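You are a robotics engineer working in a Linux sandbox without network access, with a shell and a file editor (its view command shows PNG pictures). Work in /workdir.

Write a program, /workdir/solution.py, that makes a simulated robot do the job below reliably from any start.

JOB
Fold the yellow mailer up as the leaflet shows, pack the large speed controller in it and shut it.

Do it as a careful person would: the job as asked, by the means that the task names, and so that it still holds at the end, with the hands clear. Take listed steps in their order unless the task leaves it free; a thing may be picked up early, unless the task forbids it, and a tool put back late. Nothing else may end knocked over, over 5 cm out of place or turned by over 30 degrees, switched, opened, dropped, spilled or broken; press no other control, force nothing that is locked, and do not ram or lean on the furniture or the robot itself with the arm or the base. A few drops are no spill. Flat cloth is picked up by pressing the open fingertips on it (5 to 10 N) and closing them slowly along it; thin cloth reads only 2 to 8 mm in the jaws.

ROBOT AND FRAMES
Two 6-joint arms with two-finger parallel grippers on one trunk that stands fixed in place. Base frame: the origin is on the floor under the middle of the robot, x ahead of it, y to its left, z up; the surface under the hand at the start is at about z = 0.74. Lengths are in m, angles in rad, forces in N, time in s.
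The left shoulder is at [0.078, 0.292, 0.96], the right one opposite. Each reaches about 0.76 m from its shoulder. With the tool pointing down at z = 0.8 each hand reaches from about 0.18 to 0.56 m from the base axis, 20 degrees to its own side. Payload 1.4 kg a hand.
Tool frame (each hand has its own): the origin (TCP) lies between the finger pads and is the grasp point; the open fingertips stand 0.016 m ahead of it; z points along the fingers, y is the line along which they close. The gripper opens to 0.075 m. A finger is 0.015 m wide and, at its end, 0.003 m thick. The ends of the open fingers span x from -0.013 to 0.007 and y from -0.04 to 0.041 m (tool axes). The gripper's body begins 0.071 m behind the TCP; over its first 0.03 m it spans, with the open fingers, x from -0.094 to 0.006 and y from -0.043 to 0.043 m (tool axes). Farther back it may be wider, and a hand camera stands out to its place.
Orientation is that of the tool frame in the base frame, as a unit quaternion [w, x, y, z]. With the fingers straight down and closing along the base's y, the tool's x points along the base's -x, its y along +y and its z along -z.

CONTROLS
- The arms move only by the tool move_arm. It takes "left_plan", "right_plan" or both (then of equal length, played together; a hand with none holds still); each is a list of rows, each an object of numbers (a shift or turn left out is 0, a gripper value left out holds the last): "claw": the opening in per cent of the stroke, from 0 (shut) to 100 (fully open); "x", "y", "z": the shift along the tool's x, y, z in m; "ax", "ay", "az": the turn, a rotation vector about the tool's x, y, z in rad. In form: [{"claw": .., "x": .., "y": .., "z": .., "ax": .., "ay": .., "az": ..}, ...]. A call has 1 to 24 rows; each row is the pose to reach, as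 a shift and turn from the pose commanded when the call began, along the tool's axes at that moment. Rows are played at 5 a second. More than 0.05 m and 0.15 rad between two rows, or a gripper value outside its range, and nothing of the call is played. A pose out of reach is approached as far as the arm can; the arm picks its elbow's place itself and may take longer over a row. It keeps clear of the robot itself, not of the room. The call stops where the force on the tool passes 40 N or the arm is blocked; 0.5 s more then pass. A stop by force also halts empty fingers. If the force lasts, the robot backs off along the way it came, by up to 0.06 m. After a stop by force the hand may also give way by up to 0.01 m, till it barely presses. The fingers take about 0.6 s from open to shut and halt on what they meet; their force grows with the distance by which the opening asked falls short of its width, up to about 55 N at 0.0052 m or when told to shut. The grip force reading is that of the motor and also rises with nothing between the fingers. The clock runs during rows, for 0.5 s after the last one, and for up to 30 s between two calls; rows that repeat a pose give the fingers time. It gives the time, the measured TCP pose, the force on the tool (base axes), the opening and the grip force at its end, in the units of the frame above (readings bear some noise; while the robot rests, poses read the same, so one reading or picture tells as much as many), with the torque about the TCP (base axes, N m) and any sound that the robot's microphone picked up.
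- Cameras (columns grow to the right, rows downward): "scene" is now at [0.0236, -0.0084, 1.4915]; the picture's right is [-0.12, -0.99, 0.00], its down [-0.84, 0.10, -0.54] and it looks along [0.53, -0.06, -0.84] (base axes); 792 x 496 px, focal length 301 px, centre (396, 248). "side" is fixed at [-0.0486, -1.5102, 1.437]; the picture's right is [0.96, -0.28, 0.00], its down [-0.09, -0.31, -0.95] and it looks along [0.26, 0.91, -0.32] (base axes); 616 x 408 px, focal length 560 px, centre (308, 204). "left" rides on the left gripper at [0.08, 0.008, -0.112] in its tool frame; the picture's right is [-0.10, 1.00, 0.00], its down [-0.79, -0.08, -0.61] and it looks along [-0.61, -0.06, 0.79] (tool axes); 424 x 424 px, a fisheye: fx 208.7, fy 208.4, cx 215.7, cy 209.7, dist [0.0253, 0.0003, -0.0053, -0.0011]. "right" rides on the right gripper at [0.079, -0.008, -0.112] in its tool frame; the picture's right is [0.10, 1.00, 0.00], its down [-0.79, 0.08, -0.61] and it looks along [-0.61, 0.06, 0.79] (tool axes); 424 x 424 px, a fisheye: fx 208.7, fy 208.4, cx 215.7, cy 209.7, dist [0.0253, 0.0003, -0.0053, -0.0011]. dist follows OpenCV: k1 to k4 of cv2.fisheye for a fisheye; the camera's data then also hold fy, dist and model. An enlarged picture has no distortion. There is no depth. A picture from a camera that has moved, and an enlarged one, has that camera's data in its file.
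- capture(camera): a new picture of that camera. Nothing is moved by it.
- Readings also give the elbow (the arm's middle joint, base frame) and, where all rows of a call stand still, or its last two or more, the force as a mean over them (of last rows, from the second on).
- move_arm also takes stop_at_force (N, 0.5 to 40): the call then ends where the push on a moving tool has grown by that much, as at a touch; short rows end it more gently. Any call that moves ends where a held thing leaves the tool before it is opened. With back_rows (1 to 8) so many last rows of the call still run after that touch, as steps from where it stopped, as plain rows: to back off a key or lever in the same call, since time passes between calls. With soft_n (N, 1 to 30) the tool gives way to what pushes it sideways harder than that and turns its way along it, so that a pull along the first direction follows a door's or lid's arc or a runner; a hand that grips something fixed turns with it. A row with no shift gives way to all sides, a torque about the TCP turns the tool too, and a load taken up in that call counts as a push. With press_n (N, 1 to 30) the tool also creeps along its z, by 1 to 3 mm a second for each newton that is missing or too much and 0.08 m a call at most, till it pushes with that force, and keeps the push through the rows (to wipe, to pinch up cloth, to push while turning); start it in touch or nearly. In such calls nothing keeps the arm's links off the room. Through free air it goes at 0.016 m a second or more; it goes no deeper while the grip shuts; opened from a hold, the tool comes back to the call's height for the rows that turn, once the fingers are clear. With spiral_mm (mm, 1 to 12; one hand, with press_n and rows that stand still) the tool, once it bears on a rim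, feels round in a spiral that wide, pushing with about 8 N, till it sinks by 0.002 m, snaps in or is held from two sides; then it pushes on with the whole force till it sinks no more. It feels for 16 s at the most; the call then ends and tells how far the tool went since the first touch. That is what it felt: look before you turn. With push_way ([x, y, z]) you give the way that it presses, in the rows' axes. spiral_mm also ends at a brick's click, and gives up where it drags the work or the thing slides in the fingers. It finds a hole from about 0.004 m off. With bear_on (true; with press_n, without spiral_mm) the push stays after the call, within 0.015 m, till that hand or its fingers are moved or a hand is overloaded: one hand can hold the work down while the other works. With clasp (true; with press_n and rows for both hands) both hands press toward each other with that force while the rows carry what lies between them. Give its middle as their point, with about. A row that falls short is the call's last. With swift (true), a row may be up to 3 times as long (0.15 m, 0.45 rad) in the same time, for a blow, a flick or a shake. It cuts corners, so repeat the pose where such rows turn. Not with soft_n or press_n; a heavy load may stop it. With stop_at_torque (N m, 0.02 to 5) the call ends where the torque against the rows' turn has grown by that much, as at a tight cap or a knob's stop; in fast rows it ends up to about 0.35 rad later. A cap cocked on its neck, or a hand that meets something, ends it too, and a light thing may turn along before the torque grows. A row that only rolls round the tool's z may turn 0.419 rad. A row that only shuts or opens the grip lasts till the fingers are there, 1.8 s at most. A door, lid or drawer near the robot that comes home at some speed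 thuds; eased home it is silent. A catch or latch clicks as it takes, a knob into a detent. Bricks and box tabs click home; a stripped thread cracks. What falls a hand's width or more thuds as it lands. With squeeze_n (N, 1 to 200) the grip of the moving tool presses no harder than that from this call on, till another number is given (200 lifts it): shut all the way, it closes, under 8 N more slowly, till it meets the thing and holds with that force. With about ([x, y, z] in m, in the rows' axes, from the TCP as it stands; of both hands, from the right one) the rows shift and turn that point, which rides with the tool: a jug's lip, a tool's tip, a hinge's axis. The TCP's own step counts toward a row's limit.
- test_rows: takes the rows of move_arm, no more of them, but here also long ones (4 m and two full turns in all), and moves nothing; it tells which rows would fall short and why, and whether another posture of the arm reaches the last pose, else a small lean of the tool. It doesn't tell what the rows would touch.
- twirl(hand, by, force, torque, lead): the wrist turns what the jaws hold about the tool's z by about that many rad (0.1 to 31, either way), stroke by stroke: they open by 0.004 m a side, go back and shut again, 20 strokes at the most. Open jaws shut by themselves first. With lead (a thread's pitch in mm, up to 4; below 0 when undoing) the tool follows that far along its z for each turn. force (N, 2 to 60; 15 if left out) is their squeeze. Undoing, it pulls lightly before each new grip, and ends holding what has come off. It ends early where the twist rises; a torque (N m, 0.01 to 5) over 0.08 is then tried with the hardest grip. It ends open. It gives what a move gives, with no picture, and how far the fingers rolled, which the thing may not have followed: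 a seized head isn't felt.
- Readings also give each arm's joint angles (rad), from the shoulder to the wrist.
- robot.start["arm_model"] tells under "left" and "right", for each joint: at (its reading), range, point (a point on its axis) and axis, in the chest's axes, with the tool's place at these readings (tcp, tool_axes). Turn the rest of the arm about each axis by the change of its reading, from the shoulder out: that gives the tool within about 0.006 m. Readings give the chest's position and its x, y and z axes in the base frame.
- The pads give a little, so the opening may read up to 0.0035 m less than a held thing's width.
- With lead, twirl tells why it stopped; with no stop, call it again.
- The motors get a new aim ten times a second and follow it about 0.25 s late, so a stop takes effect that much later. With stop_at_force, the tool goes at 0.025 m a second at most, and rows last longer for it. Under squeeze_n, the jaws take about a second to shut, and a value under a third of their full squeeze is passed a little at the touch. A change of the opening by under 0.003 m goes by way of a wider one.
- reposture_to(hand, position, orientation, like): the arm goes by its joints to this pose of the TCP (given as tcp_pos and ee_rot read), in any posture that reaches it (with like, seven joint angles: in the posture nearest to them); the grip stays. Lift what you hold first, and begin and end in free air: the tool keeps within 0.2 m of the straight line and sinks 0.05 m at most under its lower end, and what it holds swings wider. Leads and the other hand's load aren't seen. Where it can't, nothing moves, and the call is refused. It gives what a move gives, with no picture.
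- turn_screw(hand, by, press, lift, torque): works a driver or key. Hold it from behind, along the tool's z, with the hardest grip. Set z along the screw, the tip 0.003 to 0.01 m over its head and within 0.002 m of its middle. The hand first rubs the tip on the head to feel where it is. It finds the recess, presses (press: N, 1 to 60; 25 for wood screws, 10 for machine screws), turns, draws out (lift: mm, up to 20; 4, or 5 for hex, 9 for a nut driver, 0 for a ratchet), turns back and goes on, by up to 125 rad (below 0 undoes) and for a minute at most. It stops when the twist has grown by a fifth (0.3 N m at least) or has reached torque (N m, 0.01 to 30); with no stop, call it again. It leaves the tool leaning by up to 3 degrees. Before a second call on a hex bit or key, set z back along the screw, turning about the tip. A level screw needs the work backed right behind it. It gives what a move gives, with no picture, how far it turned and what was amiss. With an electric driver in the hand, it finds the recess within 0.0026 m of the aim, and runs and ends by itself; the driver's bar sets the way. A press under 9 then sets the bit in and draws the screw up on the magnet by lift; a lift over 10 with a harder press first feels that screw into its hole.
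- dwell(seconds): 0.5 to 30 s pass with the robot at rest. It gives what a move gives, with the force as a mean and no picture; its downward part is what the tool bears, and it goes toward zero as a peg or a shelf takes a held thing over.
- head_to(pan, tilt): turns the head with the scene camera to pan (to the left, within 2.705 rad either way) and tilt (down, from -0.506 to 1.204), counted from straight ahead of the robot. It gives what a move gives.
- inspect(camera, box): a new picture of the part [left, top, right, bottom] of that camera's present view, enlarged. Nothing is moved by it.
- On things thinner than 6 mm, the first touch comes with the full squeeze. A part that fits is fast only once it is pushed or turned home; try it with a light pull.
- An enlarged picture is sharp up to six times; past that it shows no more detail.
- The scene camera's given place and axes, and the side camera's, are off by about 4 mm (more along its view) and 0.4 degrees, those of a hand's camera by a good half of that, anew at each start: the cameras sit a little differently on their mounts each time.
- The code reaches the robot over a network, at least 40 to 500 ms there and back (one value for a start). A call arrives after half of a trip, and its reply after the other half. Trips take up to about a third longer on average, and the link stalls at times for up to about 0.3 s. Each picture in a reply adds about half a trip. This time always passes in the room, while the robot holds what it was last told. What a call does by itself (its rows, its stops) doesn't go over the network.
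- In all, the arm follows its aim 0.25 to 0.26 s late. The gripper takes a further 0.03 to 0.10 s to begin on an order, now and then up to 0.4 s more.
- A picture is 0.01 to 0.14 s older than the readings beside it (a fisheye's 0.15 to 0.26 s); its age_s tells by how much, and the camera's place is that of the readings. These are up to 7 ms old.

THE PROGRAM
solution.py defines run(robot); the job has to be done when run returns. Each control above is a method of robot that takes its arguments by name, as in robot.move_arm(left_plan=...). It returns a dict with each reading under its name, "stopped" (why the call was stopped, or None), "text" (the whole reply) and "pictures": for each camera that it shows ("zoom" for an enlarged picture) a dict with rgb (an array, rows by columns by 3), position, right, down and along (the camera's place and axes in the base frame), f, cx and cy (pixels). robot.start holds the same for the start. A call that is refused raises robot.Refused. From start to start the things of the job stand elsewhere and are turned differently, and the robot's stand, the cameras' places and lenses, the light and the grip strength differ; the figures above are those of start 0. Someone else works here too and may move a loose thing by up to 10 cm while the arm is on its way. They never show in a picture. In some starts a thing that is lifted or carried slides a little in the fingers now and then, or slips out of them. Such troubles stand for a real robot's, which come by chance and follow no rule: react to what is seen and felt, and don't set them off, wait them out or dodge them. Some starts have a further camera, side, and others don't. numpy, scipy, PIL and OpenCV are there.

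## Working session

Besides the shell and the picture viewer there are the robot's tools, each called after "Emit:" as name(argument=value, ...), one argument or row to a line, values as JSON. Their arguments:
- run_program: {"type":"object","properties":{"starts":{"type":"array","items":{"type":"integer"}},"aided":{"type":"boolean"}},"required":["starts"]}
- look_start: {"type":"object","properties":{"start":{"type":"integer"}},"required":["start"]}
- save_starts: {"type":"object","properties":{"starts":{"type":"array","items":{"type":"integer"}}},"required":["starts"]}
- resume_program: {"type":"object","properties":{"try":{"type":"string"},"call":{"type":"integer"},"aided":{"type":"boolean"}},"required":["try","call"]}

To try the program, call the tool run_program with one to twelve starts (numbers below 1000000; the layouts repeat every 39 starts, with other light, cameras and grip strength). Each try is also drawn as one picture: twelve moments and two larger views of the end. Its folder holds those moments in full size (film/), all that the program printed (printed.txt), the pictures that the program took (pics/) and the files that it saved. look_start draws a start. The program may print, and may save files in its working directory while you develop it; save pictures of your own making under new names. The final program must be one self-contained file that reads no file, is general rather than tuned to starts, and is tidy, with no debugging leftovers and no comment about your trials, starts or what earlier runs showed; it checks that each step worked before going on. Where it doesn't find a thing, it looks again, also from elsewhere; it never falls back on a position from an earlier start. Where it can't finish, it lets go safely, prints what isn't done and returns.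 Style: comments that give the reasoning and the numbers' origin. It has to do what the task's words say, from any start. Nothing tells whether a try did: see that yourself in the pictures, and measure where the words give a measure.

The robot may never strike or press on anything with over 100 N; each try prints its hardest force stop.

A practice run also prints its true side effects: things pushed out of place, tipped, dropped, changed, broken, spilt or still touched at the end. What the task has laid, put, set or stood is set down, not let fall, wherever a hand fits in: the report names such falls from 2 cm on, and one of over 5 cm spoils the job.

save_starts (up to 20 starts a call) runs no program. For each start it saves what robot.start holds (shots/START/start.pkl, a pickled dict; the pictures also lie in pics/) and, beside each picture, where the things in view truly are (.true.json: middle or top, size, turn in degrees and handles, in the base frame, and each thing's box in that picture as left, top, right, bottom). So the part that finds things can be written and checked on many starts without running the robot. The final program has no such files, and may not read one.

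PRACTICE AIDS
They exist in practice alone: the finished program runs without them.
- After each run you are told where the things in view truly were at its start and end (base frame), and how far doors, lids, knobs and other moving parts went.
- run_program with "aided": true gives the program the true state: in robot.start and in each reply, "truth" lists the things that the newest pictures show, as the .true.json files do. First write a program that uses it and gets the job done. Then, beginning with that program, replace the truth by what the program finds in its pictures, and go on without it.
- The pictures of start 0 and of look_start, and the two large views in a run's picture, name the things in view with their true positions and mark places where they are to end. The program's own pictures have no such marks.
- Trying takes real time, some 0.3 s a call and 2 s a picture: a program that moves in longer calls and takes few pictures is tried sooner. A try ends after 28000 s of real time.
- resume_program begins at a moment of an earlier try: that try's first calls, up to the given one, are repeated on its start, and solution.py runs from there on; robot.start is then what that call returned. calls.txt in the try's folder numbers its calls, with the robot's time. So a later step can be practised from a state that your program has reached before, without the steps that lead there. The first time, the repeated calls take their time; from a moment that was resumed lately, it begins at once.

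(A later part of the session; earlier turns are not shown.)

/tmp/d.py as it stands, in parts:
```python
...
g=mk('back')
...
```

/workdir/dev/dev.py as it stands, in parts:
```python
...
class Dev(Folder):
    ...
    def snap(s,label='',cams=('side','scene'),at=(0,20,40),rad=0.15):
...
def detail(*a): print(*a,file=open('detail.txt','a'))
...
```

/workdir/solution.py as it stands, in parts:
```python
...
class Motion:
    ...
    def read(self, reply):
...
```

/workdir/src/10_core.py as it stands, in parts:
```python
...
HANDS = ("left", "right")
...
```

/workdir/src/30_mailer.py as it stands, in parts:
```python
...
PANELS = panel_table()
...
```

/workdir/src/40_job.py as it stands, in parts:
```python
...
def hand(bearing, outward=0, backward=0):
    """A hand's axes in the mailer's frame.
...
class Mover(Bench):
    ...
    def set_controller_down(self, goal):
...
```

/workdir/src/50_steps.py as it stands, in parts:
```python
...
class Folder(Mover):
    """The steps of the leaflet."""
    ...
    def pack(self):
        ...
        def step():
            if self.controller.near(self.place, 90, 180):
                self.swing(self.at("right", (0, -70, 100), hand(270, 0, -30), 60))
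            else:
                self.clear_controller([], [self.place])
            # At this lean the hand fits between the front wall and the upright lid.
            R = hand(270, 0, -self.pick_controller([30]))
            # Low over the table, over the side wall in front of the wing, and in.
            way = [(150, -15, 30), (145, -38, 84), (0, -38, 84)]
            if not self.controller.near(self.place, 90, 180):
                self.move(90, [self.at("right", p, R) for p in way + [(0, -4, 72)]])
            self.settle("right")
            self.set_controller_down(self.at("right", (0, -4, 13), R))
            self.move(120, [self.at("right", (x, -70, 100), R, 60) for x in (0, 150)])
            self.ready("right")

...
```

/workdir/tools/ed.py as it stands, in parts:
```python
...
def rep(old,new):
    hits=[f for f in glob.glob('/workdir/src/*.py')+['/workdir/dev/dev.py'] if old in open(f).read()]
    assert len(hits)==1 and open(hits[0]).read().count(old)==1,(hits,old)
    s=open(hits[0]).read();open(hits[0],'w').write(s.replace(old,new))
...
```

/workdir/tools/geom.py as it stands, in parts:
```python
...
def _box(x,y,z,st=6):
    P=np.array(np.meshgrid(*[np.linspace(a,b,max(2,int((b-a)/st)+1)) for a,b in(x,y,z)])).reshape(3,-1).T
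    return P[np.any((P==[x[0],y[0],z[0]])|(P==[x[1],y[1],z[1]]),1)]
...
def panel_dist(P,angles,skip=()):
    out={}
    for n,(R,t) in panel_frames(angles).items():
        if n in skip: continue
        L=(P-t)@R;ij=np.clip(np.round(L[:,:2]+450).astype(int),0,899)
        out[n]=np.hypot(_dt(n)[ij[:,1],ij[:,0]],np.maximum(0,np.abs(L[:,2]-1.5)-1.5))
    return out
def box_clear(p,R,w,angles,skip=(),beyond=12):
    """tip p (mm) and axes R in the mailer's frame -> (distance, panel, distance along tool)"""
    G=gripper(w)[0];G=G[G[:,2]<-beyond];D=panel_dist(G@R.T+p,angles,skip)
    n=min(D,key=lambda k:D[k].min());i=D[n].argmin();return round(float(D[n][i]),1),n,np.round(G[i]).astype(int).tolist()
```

```bash
cd /workdir && sed -n 440,462p runs/124_start2676/calls.txt | cut -c1-400; cat b.sh; cat r.sh; cat s.sh; ls tools
```

```text
440 1036.3 s move_arm
441 1036.5 s inspect
442 1039.4 s inspect
443 1043.7 s move_arm
444 1043.9 s capture
445 1045.8 s move_arm
446 1047.2 s move_arm
447 1048.7 s move_arm
448 1051.2 s move_arm
449 1053.0 s move_arm
450 1055.4 s move_arm
451 1058.9 s move_arm
452 1062.3 s move_arm
453 1063.8 s move_arm
454 1065.2 s move_arm
455 1066.7 s move_arm
456 1069.4 s move_arm
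457 1071.6 s move_arm
458 1073.1 s move_arm
459 1074.1 s move_arm
460 1076.6 s move_arm
461 1079.9 s move_arm
462 1084.2 s move_arm
#!/bin/bash
# build a development solution.py; the experiment comes on stdin
cd /workdir; cat src/*.py dev/dev.py - > solution.py; python3 -m py_compile solution.py
#!/bin/bash
# r.sh try call [TRUST] : build a solution that goes on with the job from a checkpoint
printf 'RESUME=("%s",%s);TRUST=%s\ndef experiment(j): j.do_job()\n' $1 $2 ${3:-True} | /workdir/b.sh
python3 -c "
import pickle,lzma;C=pickle.loads(lzma.decompress(open('/workdir/runs/$1/cks.pkl','rb').read()));print('ok' if $2 in C else 'NO CHECKPOINT')"
#!/bin/bash
# s.sh try... : one-line summary of steps with retries and troubles
cd /workdir; for d in runs/$1*/; do python3 - $d <<'P'
import sys,re,itertools
L=open(sys.argv[1]+'log.txt').read().split('\n');o=[];t=''
for l in L:
    if '>>' in l: o.append((l.split('>> ')[1].replace('the ','').replace('speed controller','ctl').replace(' wall','').replace('mailer ',''),l.split()[0]))
    elif 'TROUBLE' in l or l.startswith(('EXC','DONE')): o.append(('\n   '+l.strip()[:260].replace("'",''),''))
    m=re.search(r'see t(\d+)',l);t=m[1] if m else t
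s=''
for k,g in itertools.groupby(o,key=lambda x:x[0]):
    g=list(g)
    if len(g)>1 or not g[0][1]: s+='%s%s; '%(k,' x%d@%s'%(len(g),g[0][1]) if g[0][1] else '')
print(sys.argv[1][5:-1],'t'+t,s)
P
done
bw.py
cal6.py
cal6b.py
cal6c.py
dry.py
ed.py
ends.py
env.py
geom.py
lib.py
load6.py
lt.py
montage.py
mot.py
outline.py
plan.py
pre.py
reach.py
rect.py
show.py
spots.py
t_ctl.py
t_ctl2.py
t_ctl3.py
t_hand.py
t_lid.py
t_pick.py
t_see.py
t_table.py
tk.py
tk2.py
tops.py
```

```bash
cd /workdir && cat dev/dev.py; grep -n "CONTROLLER" -A6 src/20_vision.py src/30_mailer.py src/35_table.py | head -120
```

```text
# ================= development only
import pickle, json, os, time, traceback
np.set_printoptions(precision=1, suppress=True, linewidth=200)
_LOG=None;SEEN_A={};SEEN_P={};CKS={}
import lzma
def log(*a):
    global _LOG
    if _LOG is None: _LOG=open('log.txt','a')
    print(*[round(float(x),3) if isinstance(x,(float,np.floating)) else x for x in a],file=_LOG,flush=True)
SHORT={'front wall':'F','back wall':'B','lid':'lid','tuck flap':'flap'}
for s_ in('left','right'):
    for a_,b_ in {'outer wall':'O','wall top':'T','inner wall':'I','front ear':'fe','back ear':'be','lid wing':'w'}.items(): SHORT[s_+' '+a_]=s_[0]+b_
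class Spy:
    def __init__(s,robot,n=0):
        s.r=robot;s.start=robot.start;s.Refused=robot.Refused;s.n=n;s.truth=robot.start.get('truth');s.clock=0;s.last=None
    def __getattr__(s,name):
        f=getattr(s.r,name)
        def g(**k):
            r=f(**k);s.n+=1
            if r.get('truth'): s.truth=r['truth']
            s.clock=r.get('clock',s.clock)
            if name in('move_arm','dwell'):
                s.last=r
                ex=[l for l in r['text'].split('\n') if not l.startswith(('clock','left_','right_','chest','head','left joints','right joints'))]
                ex=[e[:200 if 'reach' in e else 45 if 'held thing' in e else 90] for e in ex if not e.startswith('stops so far')]
                if ex: log('  !!',s.n,ex)
            return r
        return g
class Dev(Folder):
    rec=None;options={}
    def __init__(s,robot):
        super().__init__(Spy(robot));s.rec=[]
    def save(s,name=None):
        d={k:v for k,v in vars(s).items() if k not in('robot','rec','table')}
        def plain(o):
            if type(o).__module__==Folder.__module__: return ('__obj__',type(o).__name__,plain(vars(o)))
            if isinstance(o,dict): return {k:plain(v) for k,v in o.items() if k!='rgb'}
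            if isinstance(o,list): return [plain(v) for v in o]
            return o
        if s.table and 'table' not in CKS: CKS['table']=plain(s.table)
        CKS[s.robot.n]=pickle.dumps(plain(d))
        if name: log('CHECKPOINT',name,'call',s.robot.n,'t',s.robot.clock)
    @classmethod
    def load(cls,robot,path):
        if isinstance(path,str): n,d=pickle.load(open('/workdir/runs/'+path,'rb'))
        else:
            import glob;n=path[1];C=pickle.loads(lzma.decompress(open('/workdir/runs/%s/cks.pkl'%path[0],'rb').read()));d=pickle.loads(C[n]);d['table']=C.get('table')
        def back(o):
            if isinstance(o,tuple) and len(o)==3 and isinstance(o[0],str) and o[0]=='__obj__':
                x=object.__new__(globals()[o[1]]);vars(x).update(back(o[2]));return x
            if isinstance(o,dict): return {k:back(v) for k,v in o.items()}
            if isinstance(o,list): return [back(v) for v in o]
            return o
        s=object.__new__(cls);vars(s).update(back(d));s.robot=Spy(robot,n);s.rec=[];s.heard=[];s.carrying=False;s.bad_grasps=0
        for a in s.arms.values():
            if not hasattr(a,'stopped'): a.stopped=False
        return s
    def true(s):
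        T={t['name']:t for t in s.robot.truth or []}
        A={SHORT[n[14:]]:t['now'] for n,t in T.items() if 'now' in t and n[14:] in SHORT}
        return T,A
    def more_truth(s,names):
        for n in sorted(names):
            if n not in[LONG[k] for k in s.true()[1]]:
                had=s.robot.truth;u,v=s.scene.project(s.place.to_base(panel_corners(s.folds)[list(PANELS).index(n)].mean(0)))
                s.robot.inspect(camera='scene',box=[int(u-12),int(v-10),int(u+12),int(v+10)]);s.robot.truth=had+s.robot.truth
    def close_up(s,*a):
        s.robot.pic=super().close_up(*a);return s.robot.pic
    def hand_picture(s,h):
        p=super().hand_picture(h)
        if s.arms[h].gap>20: s.keep('hand',p,place=vars(s.controller),box=vars(s.place),folds=s.folds)
        return p
    def keep(s,kind,pic,**k):
        pickle.dump(dict(pic={**vars(pic),'rgb':pic.rgb.astype('u1')},truth=s.true(),**k),open('%s_%04d.pkl'%(kind,s.robot.n),'wb'))
    def find_blank(s):
        super().find_blank();m=s.true()[0].get('yellow mailer')
        if m: s.offset=s.place.origin[:2]-m['centre'][:2]
        log(s.robot.n,'blank %.3f %.3f %.1f'%(s.place.x,s.place.y,s.place.yaw),s.offset*1000 if m else '');s.save()
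    def find_controller(s):
        try: super().find_controller()
        finally: s.keep('ctl',s.robot.pic,place=vars(s.controller) if s.controller else None)
        c=s.true()[0].get('large speed controller');p=s.controller
        log(s.robot.n,'ctl %.3f %.3f %.0f'%(p.x,p.y,p.yaw),(c['centre'],c['yaw'],c['tilt']) if c else '');s.save()
    def lay_out(s,*a):
        if not(RESUME and len(s.arms['right'].sightings)>4): super().lay_out(*a)
    def raise_front(s,st):
        if s.folds['back']<65: super().raise_front(st)
    def fold_back(s):
        if s.folds['right back ear']<30: super().fold_back()
    def fold_side(s,h):
        if not(RESUME and s.folds['left outer']>80): super().fold_side(h)
    def fold_ears(s,h):
        if s.folds['right outer']<25: super().fold_ears(h)
    def clear_controller(s,*a):
        if not(s.folds['left wing']>80 and s.controller.near(s.place,60,180)): super().clear_controller(*a)
    def pack(s):
        if s.folds['flap']<20: super().pack()
    def shift(s,st):
        s.shifts=getattr(s,'shifts',0)+1 if getattr(s,'run',0)==RESUME else 1;s.run=RESUME
        if RESUME and(s.shifts==1 and s.folds['front']>10 or s.shifts==2 and s.folds['back']>65 or s.folds['right back ear']>30): return
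        super().shift(st)
    def survey(s):
        if RESUME: return
        super().survey();s.keep('table',s.scene,place=vars(s.place),ctl=vars(s.controller));log('table %.2f %.2f'%(s.table.near,s.table.right),['%.3f %.3f'%(p.x,p.y) for p in s.stations()])
    def see(s,*ch):
        before=dict(place=vars(s.place),folds=dict(s.folds),choices=ch);err=None
        try: super().see(*ch)
        except Failed as e: err=e
        if s.robot.truth: s.more_truth({k for g in ch if g for k in g[0]})
        s.keep('see',s.robot.pic,offset=getattr(s,'offset',0),**before);T,A=s.true();m=T.get('yellow mailer');o=''
        if m:
            tp=Place(*(m['centre'][:2]+s.offset),m['yaw']);o='ERR%s %.1f t%s '%(tp.to_own(s.place.origin)[:2],wrap(s.place.yaw-tp.yaw),m['tilt'])+' '.join('%s:%.0f/%.0f'%(k,s.folds[LONG[k]],v) for k,v in A.items() if abs(s.folds[LONG[k]]-v)>3.5)
            if TRUST:
                if err or not s.place.near(tp,2,1): s.place=tp;s.folds=before['folds']
                s.folds.update({LONG[k]:v for k,v in A.items()});err=None
        log(s.robot.n,'see t%.0f %.3f %.3f %.1f'%(s.robot.clock,s.place.x,s.place.y,s.place.yaw),' '.join('%s=%.0f'%(k,s.folds[n]) for k,n in LONG.items() if abs(s.folds[n]-SEEN_F.get(n,0))>2.5),o);SEEN_F.update({n:v for n,v in s.folds.items() if abs(v-SEEN_F.get(n,0))>2.5});s.save()
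        if err: raise err
    def ensure(s,what,done,step,look,*a):
        def logged():
            log(s.robot.n,'>>',what);s.save()
            try: step()
            except Exception as e: log('  TROUBLE',[f.name for f in traceback.extract_tb(e.__traceback__)[1:-1]],repr(e)[:70]);raise
        super().ensure(what,done,logged,look,*a)
    def calibrate(s,h,n):
        a=s.arms[h];g=s.at(h,(118,0,6),hand(360,35,-8),place=Place(.34,.065,-90));q=s.reach(g)
        super().calibrate(h,n);log(s.robot.n,'cal',h,len(a.sightings),'moved',((a.true_pose(q)[0]-g.p)*1000).round(),'res %.1f'%np.abs([A@a.errors-b for A,b in a.sightings] or 0).max())
    def tell(s,label='',only=None):
        s.save();T,A=s.true();m=T.get('yellow mailer');o=''
        if m and s.place: o='m%s %.0f t%s'%(np.round(s.place.to_own(m['centre'])).astype(int).tolist(),m['yaw']-s.place.yaw,m['tilt'])
        tips=' '.join('%s%s'%(h[0].upper(),np.round(s.place.to_own(a.pose()[0]),1).tolist())+'f%s'%np.round(a.force@s.place.R).astype(int).tolist()+('w%.0f g%.0f'%(a.width,s.robot.last[h+'_grasp_force'] if s.robot.last else 0) if a.width>2 else '') for h,a in s.arms.items() if a.pose()[0][2]<0.96 and np.linalg.norm(a.pose()[0]-SEEN_P.get(h,0))>.0015 or a.pose()[0][2]<0.85 and a.width>2);SEEN_P.update({h:a.pose()[0] for h,a in s.arms.items()})
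        detail(s.robot.n,label,tips.replace(', ',','),o.replace(', ',','),' '.join(f'{k}={v:.1f}' if abs(v)<5 else f'{k}={v:.0f}' for k,v in sorted(A.items()) if abs(v-SEEN_A.get(k,0))>.8));SEEN_A.update({k:v for k,v in A.items() if abs(v-SEEN_A.get(k,0))>.8})
    def snap(s,label='',cams=('side','scene'),at=(0,20,40),rad=0.15):
        p=s.place.to_base(at);ims=[]
        for c in cams:
            if c in HANDS: im=s.robot.capture(camera=c)['pictures'][c]['rgb']
            else:
                if c=='side' and not hasattr(s,'sidecam'): s.sidecam=Picture(s.robot.capture(camera='side')['pictures']['side'])
                cam=s.scene if c=='scene' else s.sidecam
                u,v=cam.project(p);r=rad*cam.focal[0]/((p-cam.p)@cam.R[:,2]);W,H=cam.size
                im=s.robot.inspect(camera=c,box=[int(max(0,u-r)),int(max(0,v-r*.66)),int(min(W,u+r)),int(min(H,v+r*.66))])['pictures']['zoom']['rgb']
            ims.append(cv2.resize(np.asarray(im),None,fx=400/im.shape[0],fy=400/im.shape[0],interpolation=cv2.INTER_AREA))
        im=np.ascontiguousarray((255*(np.hstack(ims)[...,::-1]/255.)**.75).astype('u1'));cv2.putText(im,f'{s.robot.n} {label}',(5,25),0,.9,(255,255,0),2)
        cv2.imwrite(f'snap_{s.robot.n:04d}.jpg',im);s.tell('snap '+str(label))
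    def follow(s,tracks,*a,**k):
        super().follow(tracks,*a,**k)
        fr=[f for f in traceback.extract_stack()[:-1] if f.name not in('move','swing','follow','work','settle')][-1]
        s.tell('%s:%d'%(fr.name,fr.lineno)+''.join(' lag%s'%np.round((s.arms[h].pose()[0]-s.arms[h].goal.p)@s.place.R*1000).astype(int) for h in tracks)) if s.place else 0
    def seen_lid(s):
        v=super().seen_lid();log(s.robot.n,'seen_lid',v,{k:round(x,1) for k,x in s.true()[1].items() if k in('lid','flap','F','B')});return v
def detail(*a): print(*a,file=open('detail.txt','a'))
LONG={'F':'front','B':'back','lid':'lid','flap':'flap',**{h[0]+b:h+' '+a for h in HANDS for a,b in{'outer':'O','top':'T','inner':'I','front ear':'fe','back ear':'be','wing':'w'}.items()}};SEEN_F={};TRUST=True
def run(robot):
    j=Dev.load(robot,RESUME) if RESUME else Dev(robot)
    try: experiment(j);log('DONE')
    except Exception as e: log('EXC',[(f.name,f.lineno) for f in traceback.extract_tb(e.__traceback__)[1:]],repr(e)[:200])
    open('cks.pkl','wb').write(lzma.compress(pickle.dumps(CKS),preset=1))
RESUME=None;ANG={};SKIP=[]
def tab(j,h):
    A=j.true()[1];k=h[0]
    if not all(k+c in A for c in 'OTI'): return '?'
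    a=np.radians(np.cumsum([A[k+c] for c in 'OTI']));L=np.array([53,6.8,53.1]);r=j.robot.last
    return 'x%.1f z%.1f O%.1f w%.1f g%.0f h%.0f'%(83.3+L@np.cos(a),L@np.sin(a),A[k+'O'],r[h+'_width']*1000,r[h+'_grasp_force'],j.tips(h)[2])+(' CLICK' if 'click' in j.heard else '')
def _grip(s,h,gap,**k):
    Folder.grip(s,h,gap,**k)
    if 2<gap<16: detail(s.robot.n,'GRIP',h[0],gap,tab(s,h))
Dev.grip=_grip
src/35_table.py:6:CONTROLLER = np.array([(sx * x, sy * y, z) for sx in (-1, 1) for sy in (-1, 1) for x, y, z in
src/35_table.py-7-                       ((29, 23, 0), (29, 23, 19), (25, 21, 29), (16, 16, 37))], float)
src/35_table.py-8-FAN_HUB = np.array([(x, y, 37) for x in (-8, 8) for y in (-8, 8)], float)
src/35_table.py-9-
src/35_table.py-10-
src/35_table.py-11-def is_red(rgb):
src/35_table.py-12-    return rgb[..., 0] > 1.8 * rgb[..., 1] + 12
--
src/35_table.py:37:    share, place = match_silhouette(picture, is_black_or_red, [CONTROLLER], around,
src/35_table.py-38-                                    range(0, 180, 3), reach, 1)
src/35_table.py-39-    view = top_view(picture, place, 80, 1)[0]
src/35_table.py-40-    whole, hub = (silhouette(picture.p, [place.to_base(part)], place, 80, 1) > 0
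src/35_table.py:41:                  for part in (CONTROLLER, FAN_HUB))
src/35_table.py-42-    # It has light surroundings, unlike a patch of floor; card all round tints its sides brown.
src/35_table.py-43-    border = grow(whole, 12) > grow(whole, 4)
src/35_table.py-44-    if (is_black_or_red(view)[border].mean() > 0.55
src/35_table.py-45-            or share < (0.4 if is_yellow(view[border]).mean() > 0.7 else 0.55)):
src/35_table.py-46-        return None
src/35_table.py-47-    # A third of it looks red, but not the hub of its fan; a motor is red in the middle.
--
src/35_table.py:62:        ours = grow(self.mask(parts + [controller.to_base(CONTROLLER)], picture.p), 3) > 0
src/35_table.py-63-        beige = np.median(view[(grow(ours, 5) > 0) & ~ours], axis=0)
src/35_table.py-64-        r, g, b = np.moveaxis(view / beige, -1, 0)
src/35_table.py-65-        mat = cv2.medianBlur(np.uint8((g > 1.3 * r) & (g > 0.3)), 5) > 0
src/35_table.py-66-        # The bare table is smooth; print, edges and other things show sharp contrast.
src/35_table.py-67-        sharp = cv2.morphologyEx(g, cv2.MORPH_GRADIENT, np.ones((3, 3))) > 0.3 * g
src/35_table.py-68-        odd = (g < 0.3) | (np.abs(b - g) > 0.25 * g) | (r > 1.25 * g)
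```

```bash
cd /workdir && cat tools/geom.py; cat d.sh; ls runs/125_start2676; cat runs/125_start2676/printed.txt | cut -c1-300 | head -30; ls runs/124_start2676 | head -30
```

```text
from scipy.spatial import cKDTree
def _box(x,y,z,st=6):
    P=np.array(np.meshgrid(*[np.linspace(a,b,max(2,int((b-a)/st)+1)) for a,b in(x,y,z)])).reshape(3,-1).T
    return P[np.any((P==[x[0],y[0],z[0]])|(P==[x[1],y[1],z[1]]),1)]
_G={}
def gripper(w):
    w=int(round(w))
    if w not in _G:
        f=[]
        for u in list(np.arange(0,30,2.))+list(np.arange(30,78,4.)):
            h=np.interp(u,[0,3,27,63,75],[1.5,3,7.7,23,23]);x0=np.interp(u,[0,75],[-5,-94]) if 0 else np.interp(u,[0,20,35,50,62,75],[-5,-24,-39,-58,-78,-94])
            for s in(-1,1):
                for x in np.linspace(x0,6,max(3,int((6-x0)/4))):
                    for y in(0,h): f.append((x,s*(w/2+y),-u))
        r=40+23*w/75
        a=np.radians(np.arange(0,360,15))
        parts=dict(finger=np.array(f),rack=_box((-94,6),(-r,r),(-103,-78)),motor=np.array([(-44+28*np.cos(t),28*np.sin(t),-z) for t in a for z in range(103,150,7)]),
          cam=np.vstack([_box((68,100),(-20,20),(-152,-120)),[(x,0,-125-(x+16)*.1) for x in range(-16,70,5)]]))
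        _G[w]=np.vstack(list(parts.values())),np.concatenate([[k]*len(v) for k,v in parts.items()])
    return _G[w]
def links(arm,q):
    at=arm.chain(q)[3]*1000;t=np.linspace(0,1,10,endpoint=False)[:,None]
    return np.vstack([at[i]+t*(at[i+1]-at[i]) for i in range(2,5)]+[at[5:]])
def cloud(p,R,w): return gripper(w)[0]@R.T+p*1000
def deck(P): return np.linalg.norm(np.maximum(0,np.c_[P[:,0]-150,P[:,2]-893,810-P[:,2]]),axis=1)
_DT={}
def _dt(name):
    if name not in _DT:
        im=np.ones((900,900),'u1');cv2.fillPoly(im,[np.round((np.array(PANELS[name][3])+450)*16).astype('i4')],0,shift=4)
        _DT[name]=cv2.distanceTransform(im,cv2.DIST_L2,5)
    return _DT[name]
def panel_dist(P,angles,skip=()):
    out={}
    for n,(R,t) in panel_frames(angles).items():
        if n in skip: continue
        L=(P-t)@R;ij=np.clip(np.round(L[:,:2]+450).astype(int),0,899)
        out[n]=np.hypot(_dt(n)[ij[:,1],ij[:,0]],np.maximum(0,np.abs(L[:,2]-1.5)-1.5))
    return out
def box_clear(p,R,w,angles,skip=(),beyond=12):
    """tip p (mm) and axes R in the mailer's frame -> (distance, panel, distance along tool)"""
    G=gripper(w)[0];G=G[G[:,2]<-beyond];D=panel_dist(G@R.T+p,angles,skip)
    n=min(D,key=lambda k:D[k].min());i=D[n].argmin();return round(float(D[n][i]),1),n,np.round(G[i]).astype(int).tolist()
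#!/bin/bash
# d.sh try from to [grep -v pattern]
cd /workdir; awk -v a=$2 -v b=$3 '$1>=a && $1<=b' $( (ls -d runs/*$1*/; ls -d runs/$1/ 2>/dev/null) | tail -1)detail.txt | grep -v "${4:-press\|ready\|lift\|park}" | sed -E 's/\.[0-9]([],])/\1/g; s/\[ +/[/g; s/ +/ /g; s/ -?0 t0 / /; s/:[0-9]*([0-9][0-9][0-9]) /\1 /; s/ g0//' | cut -c1-170
calls.txt
film
film.png
pics
printed.txt
snap.jpg
solution.py
{'right_tcp_pos': [0.3845, 0.0848, 0.8389], 'right_ee_rot': [0.272, -0.019, 0.961, 0.052], 'right_contact_force': [-4.5, -4.2, 3.2], 'right_torque': [-0.03, -0.08, -0.04], 'right_width': 0.0413, 'right_grasp_force': 30.4} None
[('yellow mailer', [0.439, 0.185, 0.741], -92.0, 0), ('large speed controller', [0.4, 0.076, 0.812], -176.0, 1)]
[('yellow mailer', [0.439, 0.185, 0.741], -92.0, 0), ('large speed controller', [0.4, 0.076, 0.812], -176.0, 1)]
[('yellow mailer', [0.439, 0.185, 0.741], -92.0, 0), ('large speed controller', [0.4, 0.076, 0.812], -176.0, 1)]
calls.txt
film
film.png
pics
printed.txt
solution.py
```

```bash
cd /workdir && python3 - <<'E'
import glob,re
n=0
for f in sorted(glob.glob('runs/*/detail.txt'),key=lambda s:int(s.split('/')[1].split('_')[0])):
    if int(f.split('/')[1].split('_')[0])<90: continue
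    L=open(f).read().split('\n')
    for i,l in enumerate(L):
        if 'pick_controller' in l and re.search(r'w(\d+) g(\d+)',l) and int(re.findall(r'w(\d+) g(\d+)',l)[-1][1])>10:
            ws=[]
            for k in L[i:i+8]:
                m=re.findall(r'R\[[^\]]*\]f\[[^\]]*\]w(\d+) g(\d+)',k)
                if not m or int(m[0][1])<5: break
                ws.append(m[0][0])
            n+=1
            if len(set(ws))>1 or ws[0] not in('45','46','57','58'): print(f.split('/')[1],l.split()[0],ws)
print(n)
E
cat runs/125_start2676/solution.py | tail -20
```

```text
092_start17 44 ['58', '58', '58', '58', '57']
092_start17 435 ['57', '57', '57', '57', '57', '57', '57', '58']
097_start40 31 ['46', '46', '46', '46', '45']
097_start66 33 ['46', '46', '46', '46', '45']
097_start66 422 ['46', '46', '46', '46', '46', '46', '46', '45']
097_start0 32 ['46', '45', '45', '45', '45']
097_start8 448 ['46', '46', '46', '46', '46', '46', '46', '45']
097_start44 413 ['58', '57', '57', '57', '57', '57', '57', '58']
097_start75 462 ['46', '46', '46', '46', '46', '46', '46', '45']
098_start80 30 ['46', '46', '46', '46', '45']
098_start82 39 ['46', '46', '46', '46', '45']
098_start88 47 ['46', '46', '46', '46', '45']
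098_start88 543 ['46', '46', '46', '46', '46', '46', '46', '45']
098_start91 31 ['58', '58', '58', '58', '57']
098_start97 30 ['46', '46', '46', '46', '45']
098_start93 439 ['46', '46', '46', '46', '46', '46', '46', '45']
098_start84 31 ['46', '46', '46', '46', '45']
098_start84 537 ['46', '46', '46', '46', '46', '46', '46', '45']
100_start64 32 ['46', '46', '46', '46', '45']
100_start69 49 ['58', '58', '58', '58', '57']
100_start69 79 ['58', '58', '58', '58', '57']
100_start69 93 ['58', '58', '58', '58', '57']
100_start69 117 ['58', '58', '58', '58', '57']
100_start69 146 ['58', '58', '58', '58', '57']
100_start69 161 ['58', '58', '58', '58', '57']
100_start69 175 ['57', '57', '57', '57', '58']
100_start69 199 ['58', '58', '58', '58', '57']
100_start69 216 ['58', '58', '58', '58', '57']
100_start69 230 ['58', '58', '58', '58', '57']
100_start69 244 ['58', '58', '58', '58', '57']
100_start69 305 ['58', '58', '58', '58', '57']
100_start69 373 ['57', '57', '57', '57', '58']
100_start69 438 ['58', '58', '58', '58', '57']
100_start69 470 ['58', '58', '58', '58', '57']
100_start69 500 ['58', '58', '58', '58', '57']
100_start69 537 ['58', '58', '58', '58', '57']
100_start69 554 ['58', '58', '58', '58', '57']
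100_start69 569 ['58', '58', '58', '58', '57']
100_start69 620 ['58', '58', '58', '58', '57']
100_start69 637 ['58', '58', '58', '58', '57']
100_start69 689 ['58', '58', '58', '58', '57']
100_start69 704 ['58', '58', '58', '58', '57']
100_start69 734 ['58', '58', '58', '58', '57']
100_start69 831 ['58', '58', '58', '58', '57']
100_start69 866 ['58', '58', '58', '58', '57']
100_start69 880 ['58', '58', '58', '58', '57']
100_start69 908 ['58', '58', '58', '58', '57']
100_start69 929 ['58', '58', '58', '58', '57']
100_start69 946 ['58', '58', '58', '58', '57']
100_start69 992 ['58', '58', '58', '58', '57']
100_start67 37 ['58', '58', '58', '58', '57']
100_start97 33 ['46', '46', '46', '46', '45']
100_start63 31 ['46', '46', '46', '46', '45']
100_start63 47 ['45', '45', '45', '45', '46']
100_start99 469 ['46', '46', '46', '46', '46', '45']
100_start65 461 ['58', '58', '58', '58', '58', '58', '58', '57']
100_start91 30 ['58', '58', '58', '58', '57']
101_start61 31 ['46', '46', '46', '46', '45']
101_start61 412 ['45', '45', '45', '45', '45', '45', '45', '46']
101_start78 41 ['46', '46', '46', '46', '45']
101_start76 560 ['46', '46', '46', '46', '46', '46', '46', '45']
101_start69 32 ['58', '58', '58', '58', '57']
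101_start63 32 ['46', '46', '46', '46', '45']
101_start77 498 ['46', '46', '46', '46', '46', '46', '46', '45']
101_start95 31 ['58', '58', '58', '58', '57']
106_start63 33 ['46', '46', '46', '46', '45']
106_start81 30 ['57', '57', '57', '57', '58']
106_start79 33 ['46', '41', '41', '41', '41']
106_start71 32 ['46', '46', '46', '46', '45']
106_start71 398 ['46', '46', '46', '46', '46', '46', '46', '45']
106_start83 33 ['58', '58', '58', '58', '57']
106_start86 31 ['46', '46', '46', '46', '45']
106_start87 431 ['58', '58', '58', '58', '58', '58', '58', '57']
112_start190 100 ['41', '41', '41', '41', '41']
112_start190 117 ['41', '41', '41', '41', '41']
116_start83 448 ['58', '58', '58', '58', '58', '58', '58', '57']
116_start71 33 ['46', '46', '46', '46', '45']
116_start232 448 ['46', '46', '46', '46', '46', '46', '46', '45']
116_start72 427 ['45', '45', '45', '45', '45', '45', '45', '46']
116_start85 33 ['46', '46', '46', '46', '45']
116_start85 484 ['46', '46', '46', '46', '46', '46', '46', '45']
116_start79 450 ['45', '45', '45', '45', '45', '45', '45', '46']
116_start73 435 ['58', '58', '58', '58', '58', '58', '58', '57']
123_start1895 33 ['58', '58', '58', '58', '57']
123_start2143 493 ['46', '46', '46', '46', '46', '46', '46', '45']
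123_start2113 453 ['46', '46', '46', '46', '46', '46', '46', '45']
123_start2133 422 ['46', '46', '46', '46', '46', '46', '46', '45']
123_start2137 30 ['58', '58', '58', '58', '57']
123_start2137 451 ['58', '58', '58', '58', '58', '58', '58', '57']
123_start2118 462 ['46', '46', '46', '46', '46', '46', '46', '45']
123_start2126 33 ['54', '54', '54', '54', '53']
123_start2126 441 ['58', '58', '58', '58', '58', '58', '58', '57']
227
import numpy as np,cv2
def run(robot):
    s=robot.start
    print({k:s[k] for k in s if k.startswith('right_') and 'elbow' not in k and 'joint' not in k},s['stopped'])
    ims=[]
    for c in('scene','right','side'):
        try: r=robot.capture(camera=c)
        except Exception as e: continue
        im=np.asarray(r['pictures'][c]['rgb']);ims.append(cv2.resize(im,None,fx=400/im.shape[0],fy=400/im.shape[0]))
        print([(t['name'],t['centre'],t['yaw'],t.get('tilt')) for t in r['truth'] if t['name'] in('yellow mailer','large speed controller')])
    cv2.imwrite('snap.jpg',np.hstack(ims)[...,::-1])
```

```bash
cd /workdir && cp runs/125_start2676/solution.py solution.py && ./d.sh 106_start79 28 42 xxx; python3 - <<'E'
import glob,re,numpy as np
R={}
for f in glob.glob('runs/*/log.txt'):
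    if int(f.split('/')[1].split('_')[0])<100: continue
    L=open(f).read().split('\n');last=None;ref=None
    for l in L:
        m=re.search(r'see t\d+ ([-\d.]+) ([-\d.]+) ([-\d.]+)',l)
        if m: last=np.array(list(map(float,m.groups())))*[1000,1000,1]
        if '>>' in l and last is not None:
            k=l.split('>> ')[1]
            if k=='turn in the right ears' and ref is None: ref=last
            if ref is not None: R.setdefault(k,[]).append(last-ref)
for k,v in R.items():
    v=np.array(v);print(k.ljust(34),len(v),np.median(v,0).round(),v.min(0).round(),v.max(0).round())
E
```

```text
28 pick_controller273 lag[1 -1 -1] R[251,113,49]f[-2,0,0]w75 m[-7,-1,1] 
29 pick_controller273 lag[-2 1 0] R[248,116,50]f[-2,1,-1]w75 m[-7,-1,1] 
30 pick_controller273 lag[0 -1 -1] R[251,114,49]f[-1,1,-2]w75 m[-7,-1,1] 
31 pick_controller274 lag[0 0 1] R[250,115,10]f[-1,-1,2]w75 m[-7,-1,1] 
33 pick_controller281 lag[3 -2 -4] R[253,113,24]f[0,1,-5]w46 g31 m[-7,-1,1] 
34 set_aside325 lag[0 0 0] R[184,288,28]f[4,-5,1]w41 g32 m[-7,-1,1] 
35 set_controller_down285 lag[0 1 9] R[184,288,28]f[1,-1,5]w41 g32 m[-7,-1,1] 
36 set_controller_down286 lag[-5 6 19] R[179,294,29]f[0,0,8]w41 g32 m[-7,-1,1] 
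37 set_controller_down290 lag[-4 6 19] R[180,294,28]f[0,-1,9]w41 g55 m[-7,-1,1] 
39 set_controller_down292 lag[0 1 0] R[183,288,75]f[-1,-1,-2]w59 m[-7,-1,1] 
40 park084 lag[0 0 1] m[-7,-1,1] 
42 press093 lag[0 -2 -1] lag[0 -2 -1] L[-109,-2,49]f[1,-3,2] R[110,-2,50]f[1,1,2] m[-7,-1,1] 
turn in the right ears             50 [0. 0. 0.] [0. 0. 0.] [0. 0. 0.]
turn in the left ears              51 [0. 0. 0.] [-1. -1. -0.] [2. 1. 0.]
lock the right wall                78 [1. 0. 0.] [ -1. -19.  -2.] [18. 47.  5.]
lock the left wall                 54 [ 4.  4. -0.] [ -1. -13.  -4.] [18. 13.  3.]
fold the right wing                43 [7. 1. 0.] [-1. -9. -4.] [24. 10.  3.]
fold the left wing                 43 [7. 0. 0.] [-1. -9. -4.] [25. 10.  3.]
pack the speed controller          44 [6. 0. 1.] [-2. -9. -4.] [24. 11.  3.]
fold the tuck flap                 44 [6. 0. 1.] [-2. -9. -4.] [24. 11.  5.]
shut the lid                       51 [ 7. -1.  5.] [  0. -11.  -1.] [25.  8.  9.]
```

Emit:
resume_program(
  try="124_start2676",
  call=450,
  aided=true,
)

```text
start 2676: the program ran to its end; ended at 1056 s after 3 calls; force stops 0; side effects: return controller is still touched; picture: runs/126_start2676/film.png
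truly, at the start (base frame, m): yellow mailer middle [0.271, 0.124, 0.741], turned -72.0 degrees; large speed controller middle [0.338, -0.135, 0.758], turned -155.0 degrees; yellow mailer inside top [0.275, 0.125, 0.743], turned -72.0 degrees; yellow mailer right inner wall middle [0.324, -0.036, 0.741], turned to -0.0 degrees (shut 90.0, open 0.0); yellow mailer right wall top middle [0.315, -0.009, 0.741], turned to -0.0 degrees (shut 90.0, open 0.0); yellow mailer left back ear middle [0.311, 0.245, 0.741], turned to 0.0 degrees (shut 90.0, open 0.0); yellow mailer back wall middle [0.345, 0.149, 0.741], turned to -0.0 degrees (shut 90.0, open 0.0); yellow mailer right front ear middle [0.231, 0.003, 0.741], turned to -0.0 degrees (shut 90.0, open 0.0); yellow mailer right outer wall middle [0.306, 0.02, 0.741], turned to -0.0 degrees (shut 90.0, open 0.0); yellow mailer left lid wing middle [0.39, 0.259, 0.741], turned to 0.0 degrees (shut 90.0, open 0.0); yellow mailer lid middle [0.418, 0.173, 0.741], turned to -0.0 degrees (shut 90.0, open 0.0); yellow mailer left outer wall middle [0.236, 0.228, 0.741], turned to -0.0 degrees (shut 90.0, open 0.0); yellow mailer left wall top middle [0.227, 0.257, 0.741], turned to -0.0 degrees (shut 90.0, open 0.0); yellow mailer right back ear middle [0.376, 0.051, 0.741], turned to 0.0 degrees (shut 90.0, open 0.0); yellow mailer left inner wall middle [0.218, 0.284, 0.741], turned to -0.0 degrees (shut 90.0, open 0.0); yellow mailer tuck flap middle [0.487, 0.196, 0.741], turned to -0.0 degrees (shut 90.0, open 0.0)
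truly, at the end (base frame, m): yellow mailer middle [0.399, 0.068, 0.741], turned -86.0 degrees; large speed controller middle [0.582, -0.142, 0.759], turned -171.0 degrees; yellow mailer inside top [0.403, 0.068, 0.743], turned -86.0 degrees; yellow mailer left wall top middle [0.394, 0.148, 0.795], turned to 85.3 degrees (shut 90.0, open 0.0); yellow mailer left lid wing middle [0.432, 0.141, 0.846], turned to 94.5 degrees (shut 90.0, open 0.0); yellow mailer left outer wall middle [0.394, 0.151, 0.768], turned to 89.5 degrees (shut 90.0, open 0.0); yellow mailer left front ear middle [0.365, 0.146, 0.766], turned to 89.4 degrees (shut 90.0, open 0.0); yellow mailer right back ear middle [0.434, -0.01, 0.768], turned to 89.4 degrees (shut 90.0, open 0.0); yellow mailer left inner wall middle [0.394, 0.144, 0.769], turned to 93.9 degrees (shut 90.0, open 0.0); yellow mailer left back ear middle [0.425, 0.15, 0.768], turned to 89.4 degrees (shut 90.0, open 0.0); yellow mailer right lid wing middle [0.441, 0.0, 0.846], turned to 94.2 degrees (shut 90.0, open 0.0); yellow mailer right outer wall middle [0.404, -0.015, 0.768], turned to 89.5 degrees (shut 90.0, open 0.0); yellow mailer right wall top middle [0.404, -0.012, 0.795], turned to 86.1 degrees (shut 90.0, open 0.0); yellow mailer right inner wall middle [0.403, -0.008, 0.769], turned to 93.1 degrees (shut 90.0, open 0.0); yellow mailer right front ear middle [0.375, -0.014, 0.766], turned to 89.4 degrees (shut 90.0, open 0.0); yellow mailer back wall middle [0.452, 0.071, 0.768], turned to 86.5 degrees (shut 90.0, open 0.0)
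truly, parts that move: yellow mailer right inner wall turns from 90 (shut) to 0 (open) degrees: -0 at the start, -0.4 to 108.3 on the way, 93.1 at the end; yellow mailer right wall top turns from 90 (shut) to 0 (open) degrees: -0 at the start, -3.6 to 98.6 on the way, 86.1 at the end; yellow mailer left back ear turns from 90 (shut) to 0 (open) degrees: 0 at the start, -44.3 to 156.5 on the way, 89.4 at the end; yellow mailer back wall turns from 90 (shut) to 0 (open) degrees: -0 at the start, -0 to 152.7 on the way, 86.5 at the end; yellow mailer right front ear turns from 90 (shut) to 0 (open) degrees: -0 at the start, -27.7 to 150.2 on the way, 89.4 at the end; yellow mailer right outer wall turns from 90 (shut) to 0 (open) degrees: -0 at the start, -1.5 to 90.5 on the way, 89.5 at the end; yellow mailer left lid wing turns from 90 (shut) to 0 (open) degrees: 0 at the start, 0 to 165.4 on the way, 94.5 at the end; yellow mailer lid turns from 90 (shut) to 0 (open) degrees: -0 at the start, -3.4 to 7.9 on the way, 1.2 at the end
{'right_tcp_pos': [0.5717, -0.1399, 0.7885], 'right_ee_rot': [0.277, -0.071, 0.958, 0.035], 'right_contact_force': [1.2, 0.3, 0.7], 'right_torque': [-0.02, -0.06, 0.0], 'right_width': 0.0413, 'right_grasp_force': 30.4} None
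[('yellow mailer', [0.399, 0.068, 0.741], -86.0, 0), ('large speed controller', [0.582, -0.142, 0.759], -171.0, 1)]
[('yellow mailer', [0.399, 0.068, 0.741], -86.0, 0), ('large speed controller', [0.582, -0.142, 0.759], -171.0, 1)]
[('yellow mailer', [0.399, 0.068, 0.741], -86.0, 0), ('large speed controller', [0.582, -0.142, 0.759], -171.0, 1)]
```

```bash
cd /workdir && cat tools/ed.py && python3 - <<'E'
exec(open('tools/ed.py').read())
rep('''            # Low over the table, over the side wall in front of the wing, and in.
            way = [(150, -15, 30), (145, -38, 84), (0, -38, 84)]
''','''            # Low over the table, over the side wall in front of the wing, and in.  The wall is
            # 56 mm high; a controller that has slid or turned in the fingers hangs 47 mm down.
            way = [(150, -15, 30), (145, -38, 108), (0, -38, 108)]
''')
rep("way + [(0, -4, 72)]])","way + [(0, -4, 84)]])")
E
cat src/*.py > /tmp/sol.py; python3 - <<'E'
exec(open('/tmp/sol.py').read());exec(open('/workdir/tools/geom.py').read())
F=dict.fromkeys(PANELS,0.)
for h in HANDS: F.update({h+' outer':89.5,h+' top':86,h+' inner':93,h+' front ear':89,h+' back ear':89,h+' wing':94})
R=hand(270,0,-30)
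for back,lid in((86.5,1),(89,5),(85,-2)):
  F.update(front=88,back=back,lid=lid)
  for way in([(150,-15,30),(145,-38,84),(0,-38,84),(0,-4,72),(0,-4,13)],[(150,-15,30),(145,-38,108),(0,-38,108),(0,-4,84),(0,-4,13)]):
    out=[]
    for a,b in zip(way,way[1:]):
        P=np.linspace(a,b,12)
        g=min(box_clear(p,R,58,F)[:2] for p in P)
        c=[]
        for hang in(10,28):
            C=_box((-29,29),(-20,38),(-hang,-hang+19),4)
            c.append(min((round(float(v.min()),1),k) for p in P for k,v in panel_dist(C+p,F,skip=('floor',)).items()))
        out.append((g,c))
    print(back,lid,way[1][2]);[print('    ',o) for o in out]
E
grep -n "pack the\|fold the tuck" runs/123_*/log.txt | cut -c1-100
```

```text
import glob
def rep(old,new):
    hits=[f for f in glob.glob('/workdir/src/*.py')+['/workdir/dev/dev.py'] if old in open(f).read()]
    assert len(hits)==1 and open(hits[0]).read().count(old)==1,(hits,old)
    s=open(hits[0]).read();open(hits[0],'w').write(s.replace(old,new))
def between(f,a,b,new):
    s=open(f).read();i=s.index(a);j=s.index(b,i);open(f,'w').write(s[:i]+new+s[j:])
J,S='/workdir/src/40_job.py','/workdir/src/50_steps.py'
86.5 1 84
     ((21.2, 'right wing'), [(32.4, 'right outer'), (30.8, 'right outer')])
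     ((32.8, 'right wing'), [(14.3, 'right wing'), (0.0, 'right top')])
     ((19.5, 'flap'), [(16.4, 'front'), (0.0, 'front')])
     ((9.8, 'right wing'), [(16.1, 'back'), (16.1, 'back')])
86.5 1 108
     ((21.2, 'right wing'), [(33.5, 'right outer'), (32.5, 'right outer')])
     ((41.2, 'right wing'), [(13.0, 'right wing'), (13.4, 'right wing')])
     ((20.0, 'flap'), [(20.1, 'lid'), (17.6, 'front')])
     ((9.8, 'right wing'), [(16.1, 'back'), (16.0, 'back')])
89 5 84
     ((20.0, 'right wing'), [(32.4, 'right outer'), (30.8, 'right outer')])
     ((25.0, 'right wing'), [(6.4, 'right wing'), (0.0, 'right top')])
     ((2.6, 'flap'), [(15.0, 'lid'), (0.0, 'front')])
     ((2.6, 'flap'), [(15.0, 'lid'), (16.0, 'back')])
89 5 108
     ((20.0, 'right wing'), [(33.5, 'right outer'), (32.5, 'right outer')])
     ((31.4, 'right wing'), [(4.0, 'right wing'), (5.0, 'right wing')])
     ((1.8, 'flap'), [(14.2, 'lid'), (15.4, 'lid')])
     ((1.8, 'flap'), [(14.2, 'lid'), (15.4, 'lid')])
85 -2 84
     ((21.8, 'right wing'), [(32.4, 'right outer'), (30.8, 'right outer')])
     ((36.7, 'right top'), [(17.5, 'right top'), (0.0, 'right top')])
     ((21.8, 'right wing'), [(16.4, 'front'), (0.0, 'front')])
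     ((9.9, 'right wing'), [(16.1, 'back'), (16.0, 'back')])
85 -2 108
     ((21.8, 'right wing'), [(33.5, 'right outer'), (32.5, 'right outer')])
     ((48.0, 'right wing'), [(18.0, 'right wing'), (18.4, 'right wing')])
     ((26.0, 'right wing'), [(22.9, 'lid'), (17.6, 'front')])
     ((9.9, 'right wing'), [(16.1, 'back'), (16.1, 'back')])
runs/123_start1895/log.txt:73:466 >> pack the speed controller
runs/123_start1895/log.txt:76:488 >> fold the tuck flap
runs/123_start2113/log.txt:70:444 >> pack the speed controller
runs/123_start2113/log.txt:73:467 >> fold the tuck flap
runs/123_start2118/log.txt:74:453 >> pack the speed controller
runs/123_start2118/log.txt:77:476 >> fold the tuck flap
runs/123_start2124/log.txt:67:418 >> pack the speed controller
runs/123_start2124/log.txt:70:441 >> fold the tuck flap
runs/123_start2126/log.txt:67:432 >> pack the speed controller
runs/123_start2126/log.txt:70:455 >> fold the tuck flap
runs/123_start2133/log.txt:63:415 >> pack the speed controller
runs/123_start2133/log.txt:66:436 >> fold the tuck flap
runs/123_start2137/log.txt:70:442 >> pack the speed controller
runs/123_start2137/log.txt:73:465 >> fold the tuck flap
runs/123_start2143/log.txt:79:487 >> pack the speed controller
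runs/123_start2143/log.txt:82:507 >> fold the tuck flap
```

```bash
cd /workdir && ./b.sh <<'E'
TRUST=False
RESUME=("123_start2133",415)
GRIP=(9,26,0)
def experiment(j):
    old=j.set_controller_down
    def scd(g):
        j.snap('over',cams=('scene','right'));old(g)
    j.set_controller_down=scd
    j.pack();j.snap('packed',cams=('scene',))
E
```

```text
(no output)
```

Emit:
resume_program(
  try="123_start2133",
  call=415,
  aided=true,
)

```text
start 2133: the program ran to its end; ended at 955 s after 1 calls; force stops 0; side effects: none; picture: runs/127_start2133/film.png
truly, at the start (base frame, m): yellow mailer middle [0.368, 0.196, 0.741], turned -56.0 degrees; large speed controller middle [0.555, 0.081, 0.758], turned 168.0 degrees; yellow mailer inside top [0.371, 0.198, 0.743], turned -56.0 degrees; yellow mailer left outer wall middle [0.307, 0.287, 0.741], turned to -0.0 degrees (shut 90.0, open 0.0); yellow mailer left wall top middle [0.29, 0.312, 0.741], turned to -0.0 degrees (shut 90.0, open 0.0); yellow mailer left front ear middle [0.247, 0.238, 0.741], turned to -0.0 degrees (shut 90.0, open 0.0); yellow mailer left inner wall middle [0.274, 0.336, 0.741], turned to -0.0 degrees (shut 90.0, open 0.0); yellow mailer left back ear middle [0.375, 0.323, 0.741], turned to 0.0 degrees (shut 90.0, open 0.0); yellow mailer right front ear middle [0.36, 0.068, 0.741], turned to -0.0 degrees (shut 90.0, open 0.0); yellow mailer front wall middle [0.303, 0.153, 0.741], turned to 0.0 degrees (shut 90.0, open 0.0); yellow mailer back wall middle [0.433, 0.239, 0.741], turned to -0.0 degrees (shut 90.0, open 0.0); red plug middle [0.312, -0.201, 0.746], turned 0.0 degrees; yellow mailer left lid wing middle [0.447, 0.357, 0.741], turned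 to 0.0 degrees (shut 90.0, open 0.0); yellow mailer right wall top middle [0.445, 0.079, 0.741], turned to -0.0 degrees (shut 90.0, open 0.0); yellow mailer right outer wall middle [0.429, 0.104, 0.741], turned to -0.0 degrees (shut 90.0, open 0.0); orange plug middle [0.367, -0.199, 0.746], turned 0.0 degrees
truly, at the end (base frame, m): yellow mailer middle [0.398, 0.093, 0.741], turned -87.0 degrees; large speed controller middle [0.569, -0.098, 0.758], turned -169.0 degrees; yellow mailer inside top [0.402, 0.093, 0.743], turned -87.0 degrees; orange plug middle [0.367, -0.199, 0.746], turned 0.0 degrees; blue plug middle [0.422, -0.199, 0.746], turned 0.0 degrees; red plug middle [0.312, -0.201, 0.746], turned 0.0 degrees; yellow mailer left wall top middle [0.394, 0.173, 0.795], turned to 85.3 degrees (shut 90.0, open 0.0); yellow mailer right wall top middle [0.402, 0.013, 0.795], turned to 86.2 degrees (shut 90.0, open 0.0); yellow mailer left lid wing middle [0.434, 0.166, 0.846], turned to 93.9 degrees (shut 90.0, open 0.0); yellow mailer right lid wing middle [0.442, 0.024, 0.846], turned to 93.3 degrees (shut 90.0, open 0.0); yellow mailer left outer wall middle [0.394, 0.177, 0.768], turned to 89.5 degrees (shut 90.0, open 0.0); yellow mailer right outer wall middle [0.402, 0.01, 0.768], turned to 89.4 degrees (shut 90.0, open 0.0); yellow mailer right front ear middle [0.373, 0.012, 0.766], turned to 89.4 degrees (shut 90.0, open 0.0); yellow mailer left front ear middle [0.365, 0.172, 0.766], turned to 89.4 degrees (shut 90.0, open 0.0); yellow mailer left inner wall middle [0.394, 0.17, 0.769], turned to 93.9 degrees (shut 90.0, open 0.0); yellow mailer right inner wall middle [0.402, 0.017, 0.769], turned to 93.0 degrees (shut 90.0, open 0.0)
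truly, parts that move: yellow mailer left outer wall turns from 90 (shut) to 0 (open) degrees: -0 at the start, -1.2 to 90.5 on the way, 89.5 at the end; yellow mailer left wall top turns from 90 (shut) to 0 (open) degrees: -0 at the start, -2.8 to 98.9 on the way, 85.3 at the end; yellow mailer left front ear turns from 90 (shut) to 0 (open) degrees: -0 at the start, -27.9 to 150.5 on the way, 89.4 at the end; yellow mailer left inner wall turns from 90 (shut) to 0 (open) degrees: -0 at the start, -0.1 to 105.5 on the way, 93.9 at the end; yellow mailer left back ear turns from 90 (shut) to 0 (open) degrees: 0 at the start, -26.2 to 155.7 on the way, 89.4 at the end; yellow mailer right front ear turns from 90 (shut) to 0 (open) degrees: -0 at the start, -27.9 to 150.1 on the way, 89.4 at the end; yellow mailer front wall turns from 90 (shut) to 0 (open) degrees: 0 at the start, 0 to 146.8 on the way, 90.4 at the end; yellow mailer back wall turns from 90 (shut) to 0 (open) degrees: -0 at the start, -0 to 147.5 on the way, 85.2 at the end
```

```bash
cd /workdir && cat runs/127_start2133/log.txt | cut -c1-300
```

```text
416 ctl 0.572 -0.101 9 ([0.569, -0.098, 0.758], -169.0, 0)
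EXC [('experiment', 2243), ('pack', 2165), ('pack', 1873), ('find_controller', 2151), ('save', 2109)] AttributeError("Can't get local object 'experiment.<locals>.scd'")
```

```bash
cd /workdir && ./b.sh <<'E'
TRUST=False
RESUME=("123_start2133",415)
GRIP=(9,26,0)
def scd(j,g):
    j.snap('over',cams=('scene','right'));Folder.set_controller_down(j,g)
Dev.set_controller_down=scd
def experiment(j):
    j.pack();j.snap('packed',cams=('scene',))
E
```

```text
(no output)
```

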